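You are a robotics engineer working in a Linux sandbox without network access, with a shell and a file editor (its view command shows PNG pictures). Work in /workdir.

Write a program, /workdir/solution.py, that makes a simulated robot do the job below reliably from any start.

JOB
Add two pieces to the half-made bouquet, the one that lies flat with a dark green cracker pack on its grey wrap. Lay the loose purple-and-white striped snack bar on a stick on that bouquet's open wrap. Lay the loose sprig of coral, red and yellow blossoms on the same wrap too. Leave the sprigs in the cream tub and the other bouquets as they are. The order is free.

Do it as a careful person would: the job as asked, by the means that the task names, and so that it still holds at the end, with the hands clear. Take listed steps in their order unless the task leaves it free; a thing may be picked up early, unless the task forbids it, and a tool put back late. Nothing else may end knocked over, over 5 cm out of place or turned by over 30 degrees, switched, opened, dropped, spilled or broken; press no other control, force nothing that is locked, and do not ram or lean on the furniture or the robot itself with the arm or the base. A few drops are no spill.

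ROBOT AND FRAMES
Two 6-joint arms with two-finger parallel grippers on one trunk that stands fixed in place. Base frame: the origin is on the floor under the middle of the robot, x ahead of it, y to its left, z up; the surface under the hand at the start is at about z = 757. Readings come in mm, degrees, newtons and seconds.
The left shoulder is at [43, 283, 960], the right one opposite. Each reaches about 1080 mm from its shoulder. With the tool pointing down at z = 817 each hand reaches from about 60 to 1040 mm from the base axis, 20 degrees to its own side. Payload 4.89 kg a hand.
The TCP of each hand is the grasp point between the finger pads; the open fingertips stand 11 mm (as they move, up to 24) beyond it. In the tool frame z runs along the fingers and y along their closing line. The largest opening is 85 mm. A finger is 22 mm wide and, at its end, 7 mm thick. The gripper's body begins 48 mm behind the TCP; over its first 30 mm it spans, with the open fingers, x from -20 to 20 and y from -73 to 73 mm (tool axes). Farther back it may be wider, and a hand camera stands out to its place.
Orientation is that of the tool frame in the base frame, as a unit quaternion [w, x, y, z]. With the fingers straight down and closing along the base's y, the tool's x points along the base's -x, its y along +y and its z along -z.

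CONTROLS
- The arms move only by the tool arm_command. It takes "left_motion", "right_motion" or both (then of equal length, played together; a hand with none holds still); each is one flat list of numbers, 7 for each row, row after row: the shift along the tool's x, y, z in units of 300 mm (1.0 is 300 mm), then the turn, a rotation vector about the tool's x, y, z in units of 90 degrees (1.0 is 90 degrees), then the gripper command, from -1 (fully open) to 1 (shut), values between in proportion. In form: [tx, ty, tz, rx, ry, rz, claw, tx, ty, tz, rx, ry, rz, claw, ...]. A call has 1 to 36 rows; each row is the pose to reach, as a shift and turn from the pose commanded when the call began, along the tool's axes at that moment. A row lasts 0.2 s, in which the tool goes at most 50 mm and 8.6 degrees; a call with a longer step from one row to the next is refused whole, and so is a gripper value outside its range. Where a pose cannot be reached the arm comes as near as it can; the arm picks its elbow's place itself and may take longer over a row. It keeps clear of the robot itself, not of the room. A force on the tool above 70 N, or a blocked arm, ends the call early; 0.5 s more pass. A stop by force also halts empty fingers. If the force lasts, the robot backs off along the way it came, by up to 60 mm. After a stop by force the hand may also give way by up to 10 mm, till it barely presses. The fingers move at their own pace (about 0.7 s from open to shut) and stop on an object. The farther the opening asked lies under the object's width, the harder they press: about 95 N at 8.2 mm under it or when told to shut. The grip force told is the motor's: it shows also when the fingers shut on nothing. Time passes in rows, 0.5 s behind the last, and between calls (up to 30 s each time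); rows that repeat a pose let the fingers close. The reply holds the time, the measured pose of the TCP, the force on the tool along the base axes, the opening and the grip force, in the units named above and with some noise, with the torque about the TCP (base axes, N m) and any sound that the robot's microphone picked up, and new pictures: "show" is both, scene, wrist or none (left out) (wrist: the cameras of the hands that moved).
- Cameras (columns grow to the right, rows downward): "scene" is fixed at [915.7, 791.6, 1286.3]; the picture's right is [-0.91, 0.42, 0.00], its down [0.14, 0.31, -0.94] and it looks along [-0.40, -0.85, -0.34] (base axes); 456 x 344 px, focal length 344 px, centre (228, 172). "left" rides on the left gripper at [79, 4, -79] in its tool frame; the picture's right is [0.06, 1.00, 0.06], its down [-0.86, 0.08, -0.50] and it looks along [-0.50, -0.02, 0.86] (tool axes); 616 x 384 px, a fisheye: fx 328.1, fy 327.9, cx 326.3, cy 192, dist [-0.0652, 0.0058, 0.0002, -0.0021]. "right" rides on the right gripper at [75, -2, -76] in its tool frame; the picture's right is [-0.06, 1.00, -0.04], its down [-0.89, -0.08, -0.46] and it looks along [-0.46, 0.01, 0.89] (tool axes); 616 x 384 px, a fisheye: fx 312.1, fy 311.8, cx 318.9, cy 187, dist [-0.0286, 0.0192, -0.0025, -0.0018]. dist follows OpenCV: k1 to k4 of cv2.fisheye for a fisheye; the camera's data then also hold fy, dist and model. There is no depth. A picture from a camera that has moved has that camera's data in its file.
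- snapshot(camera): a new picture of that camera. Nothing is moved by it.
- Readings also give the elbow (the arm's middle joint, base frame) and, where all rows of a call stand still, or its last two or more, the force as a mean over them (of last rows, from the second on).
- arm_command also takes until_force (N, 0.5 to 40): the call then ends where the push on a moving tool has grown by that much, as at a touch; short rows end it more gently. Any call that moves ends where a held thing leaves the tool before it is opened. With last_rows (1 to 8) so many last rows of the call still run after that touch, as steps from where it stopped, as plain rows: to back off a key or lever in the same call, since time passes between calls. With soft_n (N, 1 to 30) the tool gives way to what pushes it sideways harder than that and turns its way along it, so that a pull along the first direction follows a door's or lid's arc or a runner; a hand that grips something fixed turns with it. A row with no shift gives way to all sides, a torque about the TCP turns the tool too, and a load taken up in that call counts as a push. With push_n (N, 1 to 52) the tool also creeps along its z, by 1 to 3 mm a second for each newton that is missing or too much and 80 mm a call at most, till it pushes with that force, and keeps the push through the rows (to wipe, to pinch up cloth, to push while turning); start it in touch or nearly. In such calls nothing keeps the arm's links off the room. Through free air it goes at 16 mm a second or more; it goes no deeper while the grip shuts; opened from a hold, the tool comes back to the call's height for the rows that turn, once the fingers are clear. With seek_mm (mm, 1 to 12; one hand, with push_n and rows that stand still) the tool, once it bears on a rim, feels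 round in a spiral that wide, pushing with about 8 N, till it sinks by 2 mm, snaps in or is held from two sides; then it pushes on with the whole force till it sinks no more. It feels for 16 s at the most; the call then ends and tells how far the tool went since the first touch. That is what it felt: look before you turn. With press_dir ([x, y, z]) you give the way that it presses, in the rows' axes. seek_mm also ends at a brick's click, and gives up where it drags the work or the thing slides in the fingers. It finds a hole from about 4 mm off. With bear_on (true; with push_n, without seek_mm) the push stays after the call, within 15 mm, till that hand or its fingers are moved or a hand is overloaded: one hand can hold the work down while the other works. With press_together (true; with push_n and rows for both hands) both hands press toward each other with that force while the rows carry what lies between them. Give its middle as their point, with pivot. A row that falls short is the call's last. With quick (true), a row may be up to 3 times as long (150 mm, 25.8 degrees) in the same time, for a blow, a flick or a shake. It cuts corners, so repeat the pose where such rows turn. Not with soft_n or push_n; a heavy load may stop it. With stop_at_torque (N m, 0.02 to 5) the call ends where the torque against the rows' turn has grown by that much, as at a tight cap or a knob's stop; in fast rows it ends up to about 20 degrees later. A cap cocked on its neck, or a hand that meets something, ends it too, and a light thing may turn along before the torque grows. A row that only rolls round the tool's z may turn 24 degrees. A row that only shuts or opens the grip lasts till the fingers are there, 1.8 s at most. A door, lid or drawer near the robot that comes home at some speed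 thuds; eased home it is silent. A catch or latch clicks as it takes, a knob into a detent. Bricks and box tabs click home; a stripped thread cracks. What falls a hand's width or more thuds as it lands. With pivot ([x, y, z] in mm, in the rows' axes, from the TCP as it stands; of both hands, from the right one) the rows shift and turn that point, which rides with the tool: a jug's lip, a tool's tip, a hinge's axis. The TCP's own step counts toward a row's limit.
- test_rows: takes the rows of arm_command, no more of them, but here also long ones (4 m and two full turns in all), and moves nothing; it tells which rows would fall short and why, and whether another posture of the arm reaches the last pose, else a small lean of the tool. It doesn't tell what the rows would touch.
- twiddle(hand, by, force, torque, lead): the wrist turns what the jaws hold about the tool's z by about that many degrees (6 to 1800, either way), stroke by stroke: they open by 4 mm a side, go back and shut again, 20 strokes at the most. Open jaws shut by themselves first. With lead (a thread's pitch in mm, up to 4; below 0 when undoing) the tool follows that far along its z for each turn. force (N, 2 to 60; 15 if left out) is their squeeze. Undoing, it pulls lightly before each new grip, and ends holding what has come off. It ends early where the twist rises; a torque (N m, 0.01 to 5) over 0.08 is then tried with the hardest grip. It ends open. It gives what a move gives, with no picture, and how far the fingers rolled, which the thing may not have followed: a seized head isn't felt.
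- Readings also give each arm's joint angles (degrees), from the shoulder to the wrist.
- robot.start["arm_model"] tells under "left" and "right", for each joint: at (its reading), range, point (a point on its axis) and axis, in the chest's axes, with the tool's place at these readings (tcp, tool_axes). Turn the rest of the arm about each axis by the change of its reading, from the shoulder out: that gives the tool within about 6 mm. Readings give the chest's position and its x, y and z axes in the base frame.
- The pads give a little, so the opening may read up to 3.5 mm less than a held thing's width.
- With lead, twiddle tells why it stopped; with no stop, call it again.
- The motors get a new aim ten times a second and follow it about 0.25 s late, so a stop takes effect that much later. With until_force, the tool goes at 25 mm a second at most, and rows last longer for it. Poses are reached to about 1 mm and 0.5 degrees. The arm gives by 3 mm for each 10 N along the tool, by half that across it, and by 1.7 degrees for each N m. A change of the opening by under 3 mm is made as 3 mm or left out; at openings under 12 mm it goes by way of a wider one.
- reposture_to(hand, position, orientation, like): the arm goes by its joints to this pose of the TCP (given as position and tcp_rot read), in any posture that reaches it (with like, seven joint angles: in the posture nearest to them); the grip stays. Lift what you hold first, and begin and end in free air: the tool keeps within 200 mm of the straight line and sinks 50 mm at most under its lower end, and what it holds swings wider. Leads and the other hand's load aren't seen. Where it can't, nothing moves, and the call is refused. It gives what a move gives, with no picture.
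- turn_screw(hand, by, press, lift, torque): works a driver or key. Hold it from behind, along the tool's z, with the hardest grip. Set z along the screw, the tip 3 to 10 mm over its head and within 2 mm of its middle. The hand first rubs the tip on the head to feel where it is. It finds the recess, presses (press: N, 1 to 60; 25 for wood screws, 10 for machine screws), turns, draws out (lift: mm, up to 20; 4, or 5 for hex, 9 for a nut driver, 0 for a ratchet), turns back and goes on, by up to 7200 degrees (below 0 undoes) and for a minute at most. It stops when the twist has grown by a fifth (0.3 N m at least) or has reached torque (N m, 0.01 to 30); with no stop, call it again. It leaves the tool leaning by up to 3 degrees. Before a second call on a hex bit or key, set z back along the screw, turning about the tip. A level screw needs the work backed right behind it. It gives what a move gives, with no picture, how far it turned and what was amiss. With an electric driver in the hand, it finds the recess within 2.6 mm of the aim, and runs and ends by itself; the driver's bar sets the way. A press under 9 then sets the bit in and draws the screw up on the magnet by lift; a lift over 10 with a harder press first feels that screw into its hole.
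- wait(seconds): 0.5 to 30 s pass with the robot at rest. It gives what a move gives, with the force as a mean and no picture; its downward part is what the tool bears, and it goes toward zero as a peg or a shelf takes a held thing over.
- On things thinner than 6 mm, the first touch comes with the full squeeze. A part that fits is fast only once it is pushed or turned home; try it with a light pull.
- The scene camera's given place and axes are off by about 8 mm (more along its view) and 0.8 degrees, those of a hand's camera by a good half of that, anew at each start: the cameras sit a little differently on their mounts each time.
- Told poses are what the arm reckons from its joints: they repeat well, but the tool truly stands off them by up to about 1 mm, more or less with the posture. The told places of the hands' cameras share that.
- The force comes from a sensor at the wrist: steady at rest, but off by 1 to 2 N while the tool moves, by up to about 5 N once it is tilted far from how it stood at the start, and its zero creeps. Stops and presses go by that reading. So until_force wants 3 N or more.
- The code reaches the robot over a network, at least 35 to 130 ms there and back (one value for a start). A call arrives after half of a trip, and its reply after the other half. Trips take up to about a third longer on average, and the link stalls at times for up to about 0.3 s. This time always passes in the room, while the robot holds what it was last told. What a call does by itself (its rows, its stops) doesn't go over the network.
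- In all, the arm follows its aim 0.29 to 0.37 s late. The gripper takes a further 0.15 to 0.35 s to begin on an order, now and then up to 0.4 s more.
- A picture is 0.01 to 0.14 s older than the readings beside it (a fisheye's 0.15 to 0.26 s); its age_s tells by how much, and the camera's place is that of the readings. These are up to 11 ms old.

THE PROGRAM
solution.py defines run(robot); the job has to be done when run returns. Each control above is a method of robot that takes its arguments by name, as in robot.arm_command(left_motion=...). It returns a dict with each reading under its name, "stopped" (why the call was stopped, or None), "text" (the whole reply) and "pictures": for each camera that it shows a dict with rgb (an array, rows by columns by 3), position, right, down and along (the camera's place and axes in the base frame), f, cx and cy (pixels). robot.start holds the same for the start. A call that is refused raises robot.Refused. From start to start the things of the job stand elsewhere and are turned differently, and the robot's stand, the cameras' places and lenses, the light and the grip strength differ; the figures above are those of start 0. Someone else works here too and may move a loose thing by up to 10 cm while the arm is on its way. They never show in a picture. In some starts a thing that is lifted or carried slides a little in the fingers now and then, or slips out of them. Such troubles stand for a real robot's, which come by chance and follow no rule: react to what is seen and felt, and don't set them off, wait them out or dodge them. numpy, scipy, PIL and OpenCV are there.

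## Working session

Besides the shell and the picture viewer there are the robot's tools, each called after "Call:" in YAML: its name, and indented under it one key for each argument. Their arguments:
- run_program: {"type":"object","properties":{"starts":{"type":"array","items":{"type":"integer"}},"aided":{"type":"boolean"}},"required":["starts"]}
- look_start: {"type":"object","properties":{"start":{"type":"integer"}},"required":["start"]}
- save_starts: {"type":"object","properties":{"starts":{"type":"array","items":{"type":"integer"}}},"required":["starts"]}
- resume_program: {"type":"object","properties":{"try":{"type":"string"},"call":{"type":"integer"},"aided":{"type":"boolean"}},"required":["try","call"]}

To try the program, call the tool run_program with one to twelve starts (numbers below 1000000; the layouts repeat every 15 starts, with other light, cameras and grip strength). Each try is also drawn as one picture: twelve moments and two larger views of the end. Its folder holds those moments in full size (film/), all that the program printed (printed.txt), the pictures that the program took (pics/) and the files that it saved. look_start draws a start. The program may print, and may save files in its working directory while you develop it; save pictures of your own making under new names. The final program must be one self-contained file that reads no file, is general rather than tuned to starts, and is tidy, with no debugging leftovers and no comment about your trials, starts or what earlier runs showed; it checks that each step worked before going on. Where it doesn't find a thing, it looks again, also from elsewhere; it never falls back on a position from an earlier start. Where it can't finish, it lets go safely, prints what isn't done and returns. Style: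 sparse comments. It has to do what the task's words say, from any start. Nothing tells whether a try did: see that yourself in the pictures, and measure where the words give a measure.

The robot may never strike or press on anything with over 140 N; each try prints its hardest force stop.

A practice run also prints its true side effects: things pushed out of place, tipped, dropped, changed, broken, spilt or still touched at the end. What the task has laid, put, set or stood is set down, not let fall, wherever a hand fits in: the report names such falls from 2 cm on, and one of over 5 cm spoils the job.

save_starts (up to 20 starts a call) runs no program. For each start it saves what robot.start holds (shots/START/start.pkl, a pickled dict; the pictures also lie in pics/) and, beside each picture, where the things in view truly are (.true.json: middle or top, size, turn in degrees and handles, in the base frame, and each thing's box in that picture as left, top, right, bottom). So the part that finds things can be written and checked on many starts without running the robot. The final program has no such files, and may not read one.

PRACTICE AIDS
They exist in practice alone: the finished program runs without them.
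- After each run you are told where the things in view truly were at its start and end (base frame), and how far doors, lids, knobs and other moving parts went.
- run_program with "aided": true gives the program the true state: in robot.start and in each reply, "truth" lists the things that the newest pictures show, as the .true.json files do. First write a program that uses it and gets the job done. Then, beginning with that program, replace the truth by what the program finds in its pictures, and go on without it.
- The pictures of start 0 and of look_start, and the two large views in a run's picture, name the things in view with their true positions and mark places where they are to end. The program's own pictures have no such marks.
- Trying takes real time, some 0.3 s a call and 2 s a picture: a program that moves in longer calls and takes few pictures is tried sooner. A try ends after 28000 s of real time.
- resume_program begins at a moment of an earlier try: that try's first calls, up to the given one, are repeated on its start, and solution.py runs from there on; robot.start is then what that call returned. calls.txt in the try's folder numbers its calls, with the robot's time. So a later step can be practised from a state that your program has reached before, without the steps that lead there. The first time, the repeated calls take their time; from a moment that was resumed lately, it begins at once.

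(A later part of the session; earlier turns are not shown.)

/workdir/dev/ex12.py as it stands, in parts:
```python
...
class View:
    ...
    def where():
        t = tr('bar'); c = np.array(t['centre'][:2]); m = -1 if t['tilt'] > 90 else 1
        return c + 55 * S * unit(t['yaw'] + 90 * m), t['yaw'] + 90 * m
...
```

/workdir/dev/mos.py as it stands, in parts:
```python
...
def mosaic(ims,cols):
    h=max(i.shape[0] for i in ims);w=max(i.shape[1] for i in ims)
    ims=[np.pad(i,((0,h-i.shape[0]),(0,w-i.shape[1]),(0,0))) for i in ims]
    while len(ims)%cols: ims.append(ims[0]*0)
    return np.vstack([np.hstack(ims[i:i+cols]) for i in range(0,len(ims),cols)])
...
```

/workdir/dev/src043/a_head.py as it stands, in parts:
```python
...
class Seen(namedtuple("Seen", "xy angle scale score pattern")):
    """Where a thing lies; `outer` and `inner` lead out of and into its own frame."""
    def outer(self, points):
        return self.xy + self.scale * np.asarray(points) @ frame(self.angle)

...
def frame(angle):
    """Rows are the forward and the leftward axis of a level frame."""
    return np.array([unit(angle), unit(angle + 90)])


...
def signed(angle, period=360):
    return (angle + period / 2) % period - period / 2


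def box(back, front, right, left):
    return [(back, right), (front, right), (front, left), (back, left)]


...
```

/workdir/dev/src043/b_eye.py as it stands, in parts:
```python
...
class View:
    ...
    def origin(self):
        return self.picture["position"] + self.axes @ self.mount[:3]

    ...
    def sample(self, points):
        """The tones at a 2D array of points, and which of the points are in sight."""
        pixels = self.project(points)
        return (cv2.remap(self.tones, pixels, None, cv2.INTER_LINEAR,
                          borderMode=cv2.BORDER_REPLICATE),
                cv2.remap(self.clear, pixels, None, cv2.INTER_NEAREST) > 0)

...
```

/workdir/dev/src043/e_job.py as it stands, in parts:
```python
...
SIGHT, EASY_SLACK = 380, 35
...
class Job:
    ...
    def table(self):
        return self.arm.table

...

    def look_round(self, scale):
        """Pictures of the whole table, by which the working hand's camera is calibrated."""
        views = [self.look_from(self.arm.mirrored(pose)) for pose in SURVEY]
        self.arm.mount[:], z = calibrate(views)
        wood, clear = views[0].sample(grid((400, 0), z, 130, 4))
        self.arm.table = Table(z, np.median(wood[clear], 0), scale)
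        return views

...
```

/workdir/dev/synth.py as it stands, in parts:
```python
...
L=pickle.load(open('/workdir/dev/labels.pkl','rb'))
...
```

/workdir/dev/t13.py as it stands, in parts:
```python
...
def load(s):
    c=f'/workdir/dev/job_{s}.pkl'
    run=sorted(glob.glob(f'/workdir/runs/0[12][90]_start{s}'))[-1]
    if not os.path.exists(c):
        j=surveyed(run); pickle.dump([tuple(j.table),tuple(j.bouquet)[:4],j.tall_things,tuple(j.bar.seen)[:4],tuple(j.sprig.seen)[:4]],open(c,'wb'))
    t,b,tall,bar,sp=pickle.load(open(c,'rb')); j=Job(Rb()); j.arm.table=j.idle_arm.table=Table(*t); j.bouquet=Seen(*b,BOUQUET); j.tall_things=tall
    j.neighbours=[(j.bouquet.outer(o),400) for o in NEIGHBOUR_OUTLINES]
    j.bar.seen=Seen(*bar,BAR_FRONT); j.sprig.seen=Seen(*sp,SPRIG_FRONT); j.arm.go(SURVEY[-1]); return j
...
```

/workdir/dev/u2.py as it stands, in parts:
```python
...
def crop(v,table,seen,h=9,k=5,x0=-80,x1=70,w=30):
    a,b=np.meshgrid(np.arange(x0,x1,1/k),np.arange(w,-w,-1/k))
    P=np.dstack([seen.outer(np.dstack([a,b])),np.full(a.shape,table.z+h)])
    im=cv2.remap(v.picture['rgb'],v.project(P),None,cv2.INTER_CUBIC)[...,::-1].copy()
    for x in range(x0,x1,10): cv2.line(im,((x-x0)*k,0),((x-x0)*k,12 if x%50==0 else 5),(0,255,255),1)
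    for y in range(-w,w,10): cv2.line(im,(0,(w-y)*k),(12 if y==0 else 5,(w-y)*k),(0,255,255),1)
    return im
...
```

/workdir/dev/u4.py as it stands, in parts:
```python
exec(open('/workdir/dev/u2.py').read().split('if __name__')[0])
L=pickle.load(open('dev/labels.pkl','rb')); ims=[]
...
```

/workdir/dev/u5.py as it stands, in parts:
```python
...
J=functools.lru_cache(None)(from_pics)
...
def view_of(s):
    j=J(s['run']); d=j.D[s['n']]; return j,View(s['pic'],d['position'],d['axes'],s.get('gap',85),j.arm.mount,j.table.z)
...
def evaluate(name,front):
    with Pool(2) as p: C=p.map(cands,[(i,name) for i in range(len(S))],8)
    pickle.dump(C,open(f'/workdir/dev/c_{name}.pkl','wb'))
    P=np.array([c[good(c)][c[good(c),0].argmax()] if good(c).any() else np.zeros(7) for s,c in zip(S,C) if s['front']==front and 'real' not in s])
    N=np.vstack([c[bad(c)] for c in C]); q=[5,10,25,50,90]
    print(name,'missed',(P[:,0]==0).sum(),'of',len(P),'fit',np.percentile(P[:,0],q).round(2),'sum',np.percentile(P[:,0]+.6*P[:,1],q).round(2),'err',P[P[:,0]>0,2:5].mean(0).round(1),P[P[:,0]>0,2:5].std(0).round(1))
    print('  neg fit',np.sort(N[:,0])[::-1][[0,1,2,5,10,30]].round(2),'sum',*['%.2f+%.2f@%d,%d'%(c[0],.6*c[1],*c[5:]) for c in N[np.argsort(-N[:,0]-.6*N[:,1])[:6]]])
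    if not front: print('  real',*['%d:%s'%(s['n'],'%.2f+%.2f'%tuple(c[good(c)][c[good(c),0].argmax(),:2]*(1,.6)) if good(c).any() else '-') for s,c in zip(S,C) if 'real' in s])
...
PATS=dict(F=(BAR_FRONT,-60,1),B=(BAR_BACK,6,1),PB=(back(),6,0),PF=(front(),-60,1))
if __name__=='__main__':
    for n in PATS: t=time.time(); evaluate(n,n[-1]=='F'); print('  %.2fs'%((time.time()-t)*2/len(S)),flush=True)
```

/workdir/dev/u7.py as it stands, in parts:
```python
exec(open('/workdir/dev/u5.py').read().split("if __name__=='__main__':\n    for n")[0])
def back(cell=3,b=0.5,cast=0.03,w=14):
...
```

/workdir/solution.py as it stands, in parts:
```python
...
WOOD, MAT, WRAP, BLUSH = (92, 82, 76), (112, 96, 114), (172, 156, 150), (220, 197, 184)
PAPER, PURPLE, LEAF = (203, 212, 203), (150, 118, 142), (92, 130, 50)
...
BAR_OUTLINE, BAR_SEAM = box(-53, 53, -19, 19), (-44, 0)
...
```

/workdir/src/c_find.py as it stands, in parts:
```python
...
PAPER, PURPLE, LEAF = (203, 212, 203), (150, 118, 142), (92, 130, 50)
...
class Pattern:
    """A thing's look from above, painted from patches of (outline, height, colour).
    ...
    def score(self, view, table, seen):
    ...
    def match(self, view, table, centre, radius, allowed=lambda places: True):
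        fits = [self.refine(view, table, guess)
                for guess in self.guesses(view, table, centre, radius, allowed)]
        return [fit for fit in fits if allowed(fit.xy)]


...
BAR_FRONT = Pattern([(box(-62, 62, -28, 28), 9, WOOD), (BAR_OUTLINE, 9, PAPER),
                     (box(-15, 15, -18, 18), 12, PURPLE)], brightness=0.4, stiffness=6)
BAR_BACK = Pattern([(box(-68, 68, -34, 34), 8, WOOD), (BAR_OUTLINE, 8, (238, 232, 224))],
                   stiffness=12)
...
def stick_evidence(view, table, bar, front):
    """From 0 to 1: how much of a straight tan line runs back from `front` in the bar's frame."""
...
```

```bash
cd /workdir && cat > dev/u8.py <<'E'
exec(open('/workdir/dev/u5.py').read().split("if __name__=='__main__':\n    for n")[0])
def front(cell=4,b=0.4,cast=0.3,w=15,l=47,white=(226,216,216),green=(165,198,168),purple=PURPLE):
    return Pattern([(box(-l,l,-w,w),9,white),*[(box(x-2,x+2,-w,w),10,green) for x in (-40,-30,-20,18,28,38)],(box(-15,15,-w,w),12,purple)],cell=cell,brightness=b,cast=cast,stiffness=6)
PATS.update(PF=(front(),-60,1),PG=(front(b=0.25,w=16,cast=0.2),-60,1))
R=[(r,n,*x) for r,o in L.items() if r<'043' for n,x in o.items() if x[3] and x[0]!='bring' and x[3][3]>dict(grip=.25,inspect=.42).get(x[0],.64) and (x[3][4] or n<30)]
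def cmp(a):
    (r,n,t,g,h,f),name=a; j=J(r); v=j.view(n,g); pat,end,both=PATS[name]; tb=j.table._replace(z=j.table.z+14*(t=='inspect')); out=[]
    for x in pat.match(v,tb,f[0]+(4,-3),25):
        ways=[x,x._replace(angle=x.angle+180)]; st=[stick_evidence(v,tb,w,end) for w in ways]; x=ways[np.argmax(st)]
        out.append((x.score+.6*max(st)-.45,x.score,*((x.xy-f[0])@frame(f[1]).T),signed(x.angle-f[1])))
    return max(out,default=(0,0,0,0,0))
def reals(name):
    with Pool(2) as p: C=np.array(p.map(cmp,[(a,name) for a in R],8))
    for tag in ('look_round','aim','search','grip','inspect'):
        m=np.array([a[2].replace('listcomp','look_round')==tag for a in R]); c=C[m]
        print(' ',name,tag,len(c),'score',np.percentile(c[:,0],[0,5,10,25,50]).round(2),'err',np.median(c[:,2:],0).round(1),np.percentile(abs(c[:,2:]),90,0).round(1),abs(c[:,2:]).max(0).round(0))
    return C
if __name__=='__main__':
    for name in ('F','PF','PG'): reals(name); evaluate(name,True)
E
python3 dev/u8.py
```

```text
  F look_round 42 score [0.69 0.91 0.96 1.02 1.06] err [0.  0.  0.1] [0.1 0.2 0.4] [2. 1. 1.]
  F aim 39 score [0.73 0.88 0.9  0.95 0.98] err [-0. -0. -0.] [0.1 0.1 0.2] [0. 0. 0.]
  F search 16 score [0.68 0.73 0.76 0.83 0.97] err [-0.  0.  0.] [0.1 0.1 0.3] [0. 0. 1.]
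  F grip 38 score [0.27 0.41 0.47 0.56 0.67] err [0. 0. 0.] [0.2 0.3 0.6] [ 1.  7. 11.]
  F inspect 36 score [0.68 0.77 0.8  0.87 0.93] err [-5.4  0.1 -0.2] [6.2 0.9 0.6] [6. 1. 1.]
F missed 8 of 96 fit [0.   0.71 0.79 0.84 0.91] sum [0.   1.08 1.22 1.33 1.48] err [-0.1  0.2  0.1] [0.3 1.6 2. ]
  neg fit [0.79 0.76 0.75 0.75 0.74 0.7 ] sum 0.79+0.39@-210,8 0.53+0.54@-104,24 0.53+0.54@-283,-24 0.74+0.32@-224,31 0.51+0.54@-277,-44 0.75+0.30@-176,42
  PF look_round 42 score [0.62 0.71 0.73 0.86 0.98] err [-0.1  0.2  0.7] [1.2 2.8 1.6] [3. 4. 3.]
  PF aim 39 score [0.77 0.78 0.87 0.93 0.95] err [-0.3 -0.2  0.9] [1.2 1.  2.1] [1. 1. 3.]
  PF search 16 score [0.67 0.69 0.71 0.8  0.95] err [-0.2 -0.1  0.3] [0.8 2.2 2.3] [1. 4. 2.]
  PF grip 38 score [0.16 0.47 0.54 0.58 0.69] err [-0.2 -0.1  1. ] [1.1 2.  2.7] [ 2.  9. 12.]
  PF inspect 36 score [0.78 0.82 0.88 0.96 1.04] err [-5.1  0.1  2.2] [6.2 1.9 4.6] [7. 3. 7.]
PF missed 4 of 96 fit [0.76 0.79 0.85 0.88 0.92] sum [1.09 1.16 1.26 1.41 1.51] err [-0.6 -0.4  1.1] [0.7 0.8 0.8]
  neg fit [0.78 0.78 0.78 0.76 0.74 0.7 ] sum 0.62+0.57@-280,-34 0.62+0.56@-281,-30 0.60+0.53@-146,-73 0.76+0.37@-213,7 0.59+0.52@-218,21 0.54+0.57@-111,-28
  PG look_round 42 score [0.64 0.77 0.78 0.89 1.  ] err [-0.  -0.1  0.6] [1.2 1.1 1.6] [3. 3. 4.]
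  PG aim 39 score [0.78 0.82 0.88 0.94 0.97] err [-0.1  0.   0.9] [1.2 0.7 1.5] [1. 2. 2.]
  PG search 16 score [0.71 0.72 0.73 0.81 0.98] err [-0.2 -0.   0.2] [1.5 1.2 1.9] [2. 3. 2.]
  PG grip 38 score [0.23 0.59 0.6  0.67 0.75] err [-0.2 -0.1  0.8] [1.  1.4 2.6] [3. 6. 9.]
  PG inspect 36 score [0.84 0.87 0.88 0.97 1.06] err [-5.2  0.1  2.7] [6.2 2.3 4.1] [6. 3. 6.]
PG missed 4 of 96 fit [0.78 0.83 0.86 0.89 0.92] sum [1.11 1.18 1.27 1.43 1.52] err [-0.7 -0.1  0.8] [0.7 0.5 0.7]
  neg fit [0.77 0.76 0.76 0.75 0.73 0.69] sum 0.63+0.56@-281,-29 0.63+0.56@-281,-30 0.55+0.56@-113,-25 0.56+0.52@-218,22 0.75+0.33@-225,31 0.64+0.43@-113,-22
```

```bash
cd /workdir && cat > dev/u9.py <<'E'
exec(open('/workdir/dev/u8.py').read().split("if __name__=='__main__':\n    for name")[0])
PG=PATS['PG'][0]
PB=Pattern([(box(-46,46,-13,13),9,(204,198,196)),(box(-37,40,-13,-2),9,(198,186,187)),(box(0,41,4,13),9,(202,200,190)),(box(-33,-21,5,13),9,(158,154,145)),(box(34,39,5,13),9,(138,131,125)),(box(-46,10,0,2),11,(178,152,113))],brightness=.35,cast=.03,stiffness=6)
ST=Pattern([(box(-45,-20,-13,13),9,(226,216,216)),(box(20,45,-13,13),9,(226,216,216)),*[(box(x-2,x+2,-13,13),10,(165,198,168)) for x in (-39,-29,29,39)]],brightness=0.1,cast=0.0,stiffness=0,in_sight=.3)
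def ripple(v,tb,f):
    a,b=np.meshgrid(np.arange(21,46),np.arange(-12,13,3)); out=[]
    for sgn in (1,-1):
        t,c=v.sample(np.dstack([f.outer(np.dstack([sgn*a,b])),np.full(a.shape,tb.z+10)]))
        if c.mean()>.9: out.append(np.diff(t[...,1].mean(0)[::2],2).std())
    return out
def feats(v,tb,c,r,allowed):
    out=[]
    for k,(pat,end,both) in enumerate(((PG,-60,1),(PB,6,0))):
        for f in pat.match(v,tb,c,r,allowed):
            ways=[f,f._replace(angle=f.angle+180)][:1+both]; st=[stick_evidence(v,tb,w,end) for w in ways]; f=ways[np.argmax(st)]
            rp=ripple(v,tb,f) or [0]
            out.append((k,*f.xy,f.angle,f.score,max(st),(BAR_FRONT,BAR_BACK)[k].score(v,tb,f),BAR_BACK.score(v,tb,f._replace(scale=tb.scale)),ST.score(v,tb,f),min(rp)))
    return np.array(out).reshape(-1,10)
def job(a):
    if isinstance(a,int):
        s=S[a]; j,v=view_of(s); c,r=(s['xy']+(5,3),25) if s['h']<100 else (j.bouquet.outer((-200,-30)),230)
        F=feats(v,j.table,c,r,j.may_be_loose); xy,ang,k=s['xy'],s['angle'],int(not s['front']); tag=('grip' if s['h']<100 else 'real') if 'real' in s else 'syn'
        if s['other'] is not None: F=F[np.linalg.norm(F[:,1:3]-s['other'],axis=1)>70]
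        who=(s['run'],s['n'],a)
    else:
        r,n,tag,g,h,f=a; j=J(r); v=j.view(n,g); tb=j.table._replace(z=j.table.z+14*(tag=='inspect'))
        F=feats(v,tb,*((f[0],25) if tag=='grip' else (f[0],110) if tag in('aim','inspect') else (v.origin[:2],SIGHT)),j.may_be_loose); xy,ang,k=f[0],f[1],0; who=(r,n,-1)
    d=np.linalg.norm(F[:,1:3]-xy,axis=1); lab=np.where((d<13)&(abs(signed(F[:,3]-ang))<14)&(F[:,0]==k),1,np.where((d>25)|(F[:,0]!=k),0,-1))
    return tag,who,k,lab,F
if __name__=='__main__':
    with Pool(2) as p: D=p.map(job,[*range(len(S)),*R],8)
    pickle.dump(D,open('dev/feat.pkl','wb'))
E
python3 dev/u9.py; cat > dev/u10.py <<'E'
import pickle,numpy as np
np.set_printoptions(linewidth=200,suppress=True,precision=2)
D=pickle.load(open('/workdir/dev/feat.pkl','rb'))
print('print stick outline plain stripes ripple')
for k in (0,1):
    for tag in ('syn','real','look_round','aim','search','grip','inspect'):
        d=[x for x in D if x[0].replace('listcomp','look_round')==tag and x[2]==k]
        P=np.array([F[l==1][F[l==1,4].argmax(),4:] for t,w,_,l,F in d if (l==1).any()])
        if len(P): print(k,tag,len(P),'/',len(d),'min',P.min(0),'p10',np.percentile(P,10,0),'med',np.median(P,0))
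    N=np.vstack([F[(l==0)&(F[:,0]==k),4:] for t,w,_,l,F in D]); print('neg',len(N),np.percentile(N,99,0)); print(N[np.argsort(-N[:,0]-.6*N[:,1])[:24:2]])
E
python3 dev/u10.py
```

```text
print stick outline plain stripes ripple
0 syn 92 / 96 min [0.77 0.5  0.55 0.08 0.1  0.  ] p10 [0.85 0.52 0.72 0.36 0.17 0.01] med [0.89 0.94 0.83 0.61 0.29 0.01]
0 look_round 37 / 42 min [0.64 0.5  0.78 0.56 0.01 0.  ] p10 [0.7  0.95 0.83 0.73 0.06 0.  ] med [0.86 1.   0.91 0.86 0.18 0.  ]
0 aim 39 / 39 min [0.76 0.7  0.74 0.34 0.13 0.01] p10 [0.82 0.75 0.79 0.6  0.17 0.01] med [0.9  0.95 0.9  0.76 0.28 0.02]
0 search 16 / 16 min [0.72 0.5  0.68 0.41 0.13 0.  ] p10 [0.75 0.58 0.76 0.5  0.16 0.01] med [0.87 1.   0.87 0.68 0.3  0.02]
0 grip 38 / 38 min [ 0.35  0.5  -1.   -1.   -0.03  0.  ] p10 [0.74 0.5  0.54 0.02 0.03 0.01] med [0.82 0.53 0.71 0.52 0.22 0.02]
0 inspect 36 / 36 min [0.76 0.77 0.52 0.25 0.1  0.  ] p10 [0.83 0.83 0.64 0.4  0.17 0.  ] med [0.9  1.   0.77 0.57 0.26 0.01]
neg 644 [0.76 0.59 0.73 0.63 0.4  0.03]
[[ 0.63  0.94  0.51  0.21 -0.16  0.01]
 [ 0.55  0.94  0.62  0.49  0.06  0.  ]
 [ 0.78  0.5   0.72  0.38 -0.    0.  ]
 [ 0.75  0.54  0.74  0.47 -0.06  0.  ]
 [ 0.77  0.5   0.74  0.6  -0.2   0.  ]
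 [ 0.76  0.47  0.68  0.54  0.1   0.  ]
 [ 0.76  0.47  0.68  0.54  0.1   0.  ]
 [ 0.72  0.5   0.69  0.52  0.14  0.  ]
 [ 0.72  0.5   0.69  0.52  0.14  0.  ]
 [ 0.72  0.5   0.63  0.24 -0.09  0.  ]
 [ 0.58  0.72  0.56  0.12 -0.21  0.01]
 [ 0.7   0.5   0.64  0.3   0.28  0.  ]]
1 syn 96 / 96 min [ 0.65  0.64  0.3   0.3  -0.05  0.  ] p10 [ 0.72  0.67  0.57  0.57 -0.02  0.  ] med [ 0.79  0.9   0.76  0.76 -0.02  0.  ]
1 real 16 / 20 min [-1.    0.5  -1.   -1.   -0.15  0.  ] p10 [ 0.7   0.66  0.6   0.6  -0.05  0.  ] med [ 0.8   0.91  0.7   0.7  -0.02  0.  ]
1 grip 3 / 3 min [ 0.37  0.69  0.41  0.35 -0.06  0.  ] p10 [ 0.38  0.74  0.43  0.39 -0.06  0.  ] med [ 0.44  0.93  0.52  0.52 -0.03  0.  ]
neg 762 [0.55 1.   0.71 0.7  0.25 0.01]
[[ 0.62  1.    0.46 -1.   -0.05  0.  ]
 [ 0.49  1.    0.46  0.46  0.02  0.  ]
 [ 0.48  1.    0.39  0.39 -0.    0.  ]
 [ 0.48  0.99  0.53  0.54  0.01  0.  ]
 [ 0.48  0.99  0.55  0.55  0.01  0.  ]
 [ 0.62  0.7   0.65  0.66 -0.04  0.  ]
 [ 0.59  0.71  0.61  0.63  0.01  0.  ]
 [ 0.49  0.87  0.38  0.38 -0.01  0.  ]
 [ 0.49  0.87  0.38  0.38 -0.01  0.  ]
 [ 0.46  0.92  0.19  0.2   0.01  0.  ]
 [ 0.5   0.82  0.61  0.61  0.01  0.  ]
 [ 0.52  0.79  0.65  0.68  0.    0.  ]]
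```

```bash
cd /workdir && cat > dev/u11.py <<'E'
exec(open('/workdir/dev/u9.py').read().split("if __name__=='__main__':\n    with")[0])
exec(open('/workdir/dev/u2.py').read().split('if __name__')[0].split('\n',1)[1])
D=pickle.load(open('dev/feat.pkl','rb')); ims=[]
def show(w,f,txt):
    j,v=view_of(S[w[2]]) if w[2]>=0 else (J(w[0]),J(w[0]).view(w[1]))
    im=crop(v,j.table,Seen(f[1:3],f[3],j.table.scale,0,None),k=1,x0=-180,x1=150,w=70); cv2.rectangle(im,(127,51),(233,89),(0,255,0),1); cv2.putText(im,txt,(16,28),0,.4,(0,255,255),1); ims.append(im)
for k,cnt in ((0,15),(1,5)):
    N=sorted([(f[4]+.4*f[5],t,w,f) for t,w,_,l,F in D for f in F[(l==0)&(F[:,0]==k)]],key=lambda x:-x[0]); seen=set()
    for sc,t,w,f in N:
        if w not in seen and len(seen)<cnt: seen.add(w); show(w,f,'%s %d %.2f %.2f'%(t,k,f[4],f[5]))
for t,w,k,l,F in D:
    if k==0 and not (l==1).any():
        if (l==-1).any(): f=F[l==-1][0]; show(w,f,'wrong %s %.2f %.2f'%(t,f[4],f[5]))
        else: f=L[w[0]][w[1]][3]; show(w,np.array([0,*f[0],f[1]]),'missed '+t)
cv2.imwrite('t.png',mosaic(ims,5))
E
python3 dev/u11.py
```

```text
(no output)
```

View /workdir/t.png

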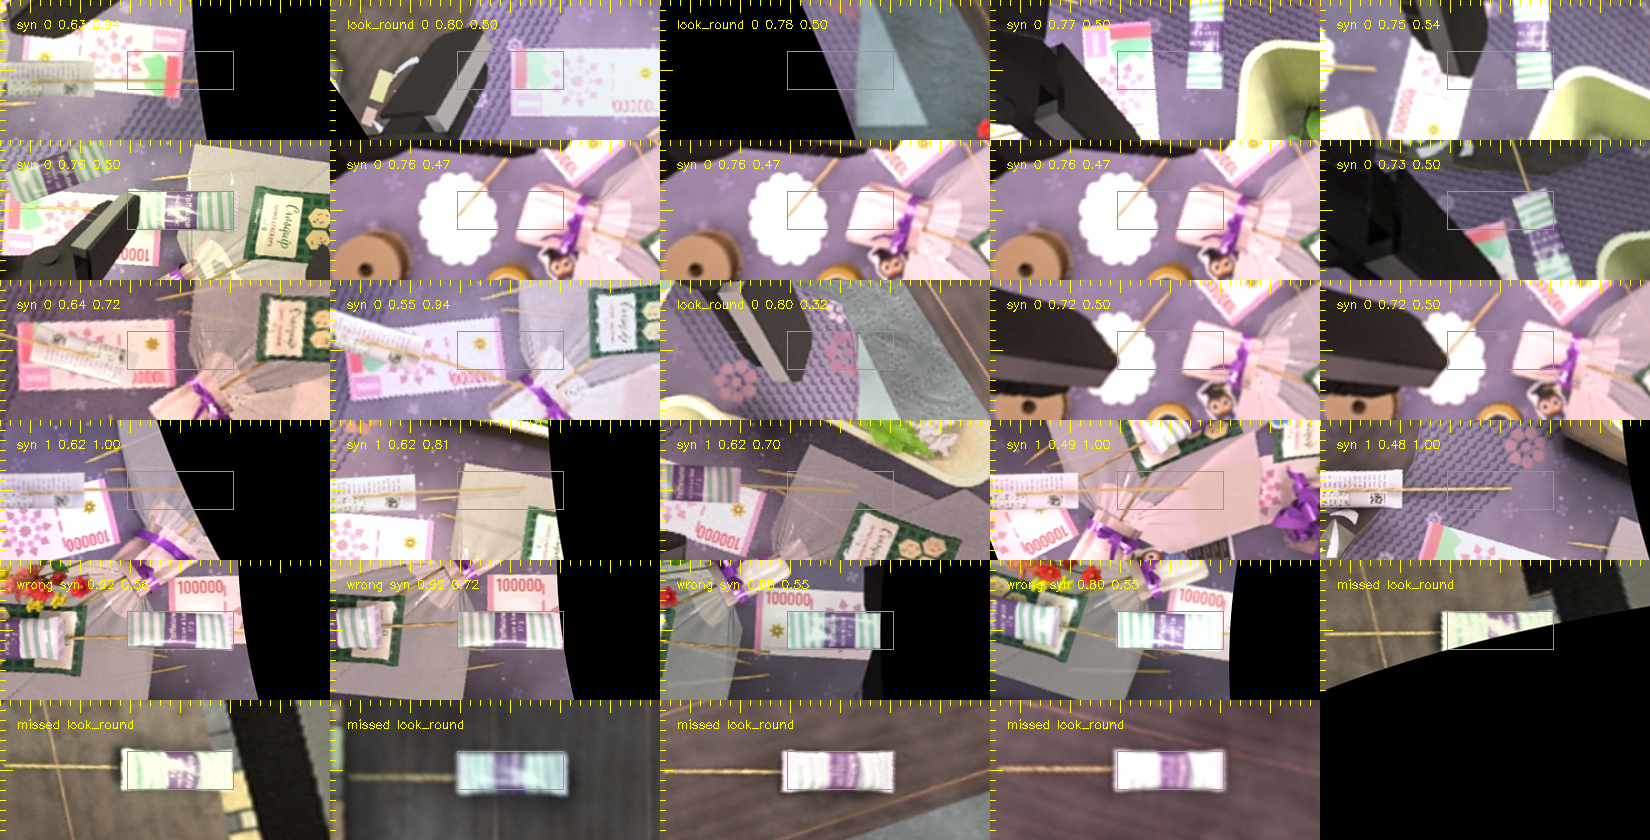

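```bash
cd /workdir && cat > dev/u12.py <<'E'
exec(open('/workdir/dev/u9.py').read().split("if __name__=='__main__':\n    with")[0])
def stripes(v,tb,f):
    along,aside=np.meshgrid(np.r_[-46:-19,20:47],np.arange(-12,13,3))
    t,c=v.sample(np.dstack([f.outer(np.dstack([along,aside])),np.full(along.shape,tb.z+10)]))
    ends=t[...,1].mean(0).reshape(2,-1); vis=c.all(0).reshape(2,-1).mean(1)>0.7
    bend=ends[:,5:-5]-(ends[:,:-10]+ends[:,10:])/2
    swing=np.minimum(bend.max(1),-bend.min(1))
    return swing[vis].min() if vis.any() else 0, swing[vis].mean() if vis.any() else 0
D=pickle.load(open('dev/feat.pkl','rb')); P={};N=[]
for t,w,k,l,F in D:
    j,v=view_of(S[w[2]]) if w[2]>=0 else (J(w[0]),J(w[0]).view(w[1],L[w[0]][w[1]][1]))
    tb=j.table._replace(z=j.table.z+14*(t=='inspect')); far='far' if v.origin[2]-tb.z>330 else ''
    for lab,f in zip(l,F):
        if f[0]==0 and (lab==1 or (lab==0 and f[4]+.6*f[5]>.85)):
            x=stripes(v,tb,Seen(f[1:3],f[3],tb.scale,0,None)); (P.setdefault(t+far,[]) if lab else N).append(x)
np.set_printoptions(precision=3,suppress=True,linewidth=200)
for t,x in P.items(): print(t,len(x),np.percentile(x,[0,10,25,50],0).T.ravel())
print('neg',len(N),np.percentile(N,[50,75,90,99],0).T.ravel())
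PATS['H']=(Pattern([(box(-57,57,-23,23),9,WOOD),(BAR_OUTLINE,9,PAPER),(box(-15,15,-18,18),12,PURPLE)],brightness=0.3,stiffness=6),-60,1)
reals('H'); evaluate('H',True)
E
python3 dev/u12.py; echo 'def run(robot):
    print(robot.start["text"][:700])' > solution.py
```

```text
syn 23 [0.008 0.013 0.021 0.036 0.024 0.029 0.034 0.044]
synfar 75 [0.004 0.012 0.02  0.027 0.013 0.018 0.027 0.036]
look_roundfar 37 [-0.006 -0.002  0.     0.005 -0.001  0.     0.003  0.012]
aim 78 [0.013 0.02  0.027 0.044 0.014 0.038 0.043 0.054]
grip 41 [-0.     0.016  0.03   0.045  0.013  0.024  0.044  0.059]
search 19 [0.007 0.021 0.023 0.032 0.009 0.027 0.035 0.051]
inspect 36 [0.002 0.003 0.009 0.013 0.013 0.025 0.033 0.039]
find_tall_thingsfar 1 [-0.    -0.    -0.    -0.     0.003  0.003  0.003  0.003]
neg 251 [0.002 0.006 0.013 0.034 0.003 0.009 0.017 0.039]
  H look_round 42 score [0.68 0.8  0.88 0.97 1.05] err [-0.1  0.1  0.2] [0.5 0.5 0.7] [2. 2. 2.]
  H aim 39 score [0.77 0.86 0.89 0.92 0.97] err [-0.   0.1 -0. ] [0.2 0.4 0.3] [1. 1. 1.]
  H search 16 score [0.73 0.73 0.74 0.8  0.96] err [-0.1  0.1 -0.2] [0.3 1.  1.3] [0. 2. 4.]
  H grip 38 score [-1.15  0.43  0.53  0.59  0.7 ] err [-0.1  0.  -0.1] [0.5 1.5 1.5] [ 2.  8. 15.]
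  H inspect 36 score [0.72 0.78 0.84 0.91 0.98] err [-5.4 -0.  -0. ] [6.2 1.8 1.9] [6. 3. 3.]
H missed 4 of 96 fit [0.73 0.8  0.84 0.87 0.91] sum [1.14 1.16 1.25 1.42 1.5 ] err [-0.1  0.   0.1] [0.3 0.8 1.1]
  neg fit [0.79 0.77 0.77 0.76 0.75 0.72] sum 0.68+0.52@-113,-221 0.68+0.52@-113,-221 0.61+0.56@-113,-23 0.55+0.57@-279,-39 0.58+0.51@-218,20 0.54+0.55@-282,-24
```

Call:
resume_program:
  try: "043_start200018"
  call: 149

```text
start 200018: the program ran to its end; ended at 217 s after 0 calls; force stops 0; side effects: bar pick was dropped, not set down; picture: runs/044_start200018/film.png
truly, at the start (base frame, mm): coconut bar on a stick middle [369.0, 329.0, 671.0], turned -59.0 degrees; half-made bouquet middle [901.0, -117.0, 684.0], turned -34.0 degrees; coral blossom sprig middle [325.0, 153.0, 677.0], turned 60.0 degrees; card trimming middle [597.0, -235.0, 666.0], turned 25.0 degrees; card trimming middle [603.0, -257.0, 666.0], turned -57.0 degrees; green film offcut middle [606.0, -263.0, 664.0], its own corners [[593.0, -243.0, 665.0], [594.0, -284.0, 664.0], [619.0, -284.0, 664.0], [618.0, -242.0, 664.0]], 100% lying open; card trimming middle [579.0, -244.0, 666.0], turned 61.0 degrees; card trimming middle [590.0, -269.0, 666.0], turned -26.0 degrees; card trimming middle [593.0, -286.0, 667.0], turned 10.0 degrees; beige film offcut middle [566.0, -266.0, 664.0], its own corners [[559.0, -253.0, 664.0], [560.0, -280.0, 664.0], [573.0, -280.0, 664.0], [572.0, -252.0, 664.0]], 100% lying open; orange carrying handle middle [467.0, -310.0, 726.0], turned to -0.0 degrees (shut 0.0, open 95.0); card trimming middle [578.0, -301.0, 666.0], turned -28.0 degrees; card trimming middle [600.0, -317.0, 667.0], turned -7.0 degrees; pink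 film offcut middle [566.0, -296.0, 664.0], its own corners [[561.0, -288.0, 664.0], [562.0, -304.0, 664.0], [572.0, -303.0, 664.0], [571.0, -288.0, 664.0]], 100% lying open; card trimming middle [599.0, -319.0, 667.0], turned -80.0 degrees; pink play banknote middle [739.0, -192.0, 665.0], its own corners [[662.0, -190.0, 664.0], [685.0, -246.0, 664.0], [816.0, -193.0, 664.0], [793.0, -137.0, 664.0]], 100% lying open
truly, at the end (base frame, mm): coconut bar on a stick middle [706.0, -220.0, 666.0], turned 129.0 degrees; half-made bouquet middle [901.0, -117.0, 684.0], turned -34.0 degrees; coral blossom sprig middle [325.0, 153.0, 677.0], turned 60.0 degrees; pink play banknote middle [740.0, -193.0, 664.0], its own corners [[663.0, -193.0, 664.0], [687.0, -248.0, 664.0], [817.0, -193.0, 664.0], [793.0, -137.0, 664.0]], 100% lying open; short skewer middle [812.0, -102.0, 665.0], turned -149.0 degrees; short skewer middle [837.0, -121.0, 665.0], turned -170.0 degrees; lobed leaf sprig middle [773.0, -31.0, 721.0], turned -19.0 degrees; jasmine sprig middle [804.0, -12.0, 719.0], turned 12.0 degrees; greeting topper on a stick middle [800.0, -294.0, 666.0], turned -30.0 degrees; long foliage bunch middle [772.0, -8.0, 683.0], turned -77.0 degrees; spare owl topper middle [905.0, -222.0, 665.0], turned 6.0 degrees; cream flower tub middle [767.0, 18.0, 706.0], turned -77.0 degrees; clear tape roll middle [882.0, -271.0, 670.0], turned -96.0 degrees; card trimming middle [597.0, -235.0, 666.0], turned 25.0 degrees; card trimming middle [603.0, -257.0, 666.0], turned -57.0 degrees; green film offcut middle [606.0, -263.0, 664.0], its own corners [[593.0, -243.0, 665.0], [594.0, -284.0, 664.0], [619.0, -284.0, 664.0], [618.0, -242.0, 664.0]], 100% lying open
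truly, parts that move: orange carrying handle turns from 0 (shut) to 95 (open) degrees: -0 at the start, -0 to -0 on the way, -0 at the end; craft case lid turns from 0 (shut) to 112 (open) degrees: -0 at the start, -0 to -0 on the way, -0 at the end; orange clasp turns from 0 (shut) to 80 (open) degrees: -0 at the start, -0 to -0 on the way, -0 at the end
clock: 216.5
left_position: [398.7, 619.8, 1304.2]
left_tcp_rot: [-0.001, 0.0, 1.0, -0.001]
left_wrist_force: [0.2, -0.2, 0.3]
left_moment: [0.02, 0.03, -0.01]
left_finger_gap: 85.2
left_finger_force: 0.0
left_joint angles: [-50.4, -11.3, 0.0, 75.6, 64.2, 90.0, -50.4]
left_elbow: [12.0, 351.2, 1376.9]
right_position: [754.9, -162.0, 760.6]
right_tcp_rot: [-0.061, 0.941, 0.217, 0.253]
right_wrist_force: [-0.9, 1.4, -0.6]
right_moment: [-0.14, -0.18, -0.16]
right_finger_gap: 31.2
right_finger_force: 0.3
right_joint angles: [6.7, 46.4, 0.0, 101.1, 176.1, 80.2, 163.2]
right_elbow: [364.9, -376.9, 1253.0]
right joints allow a turn about the tool's z of: [10.0, -330.0]
chest position: [-0.1, 0.1,
```

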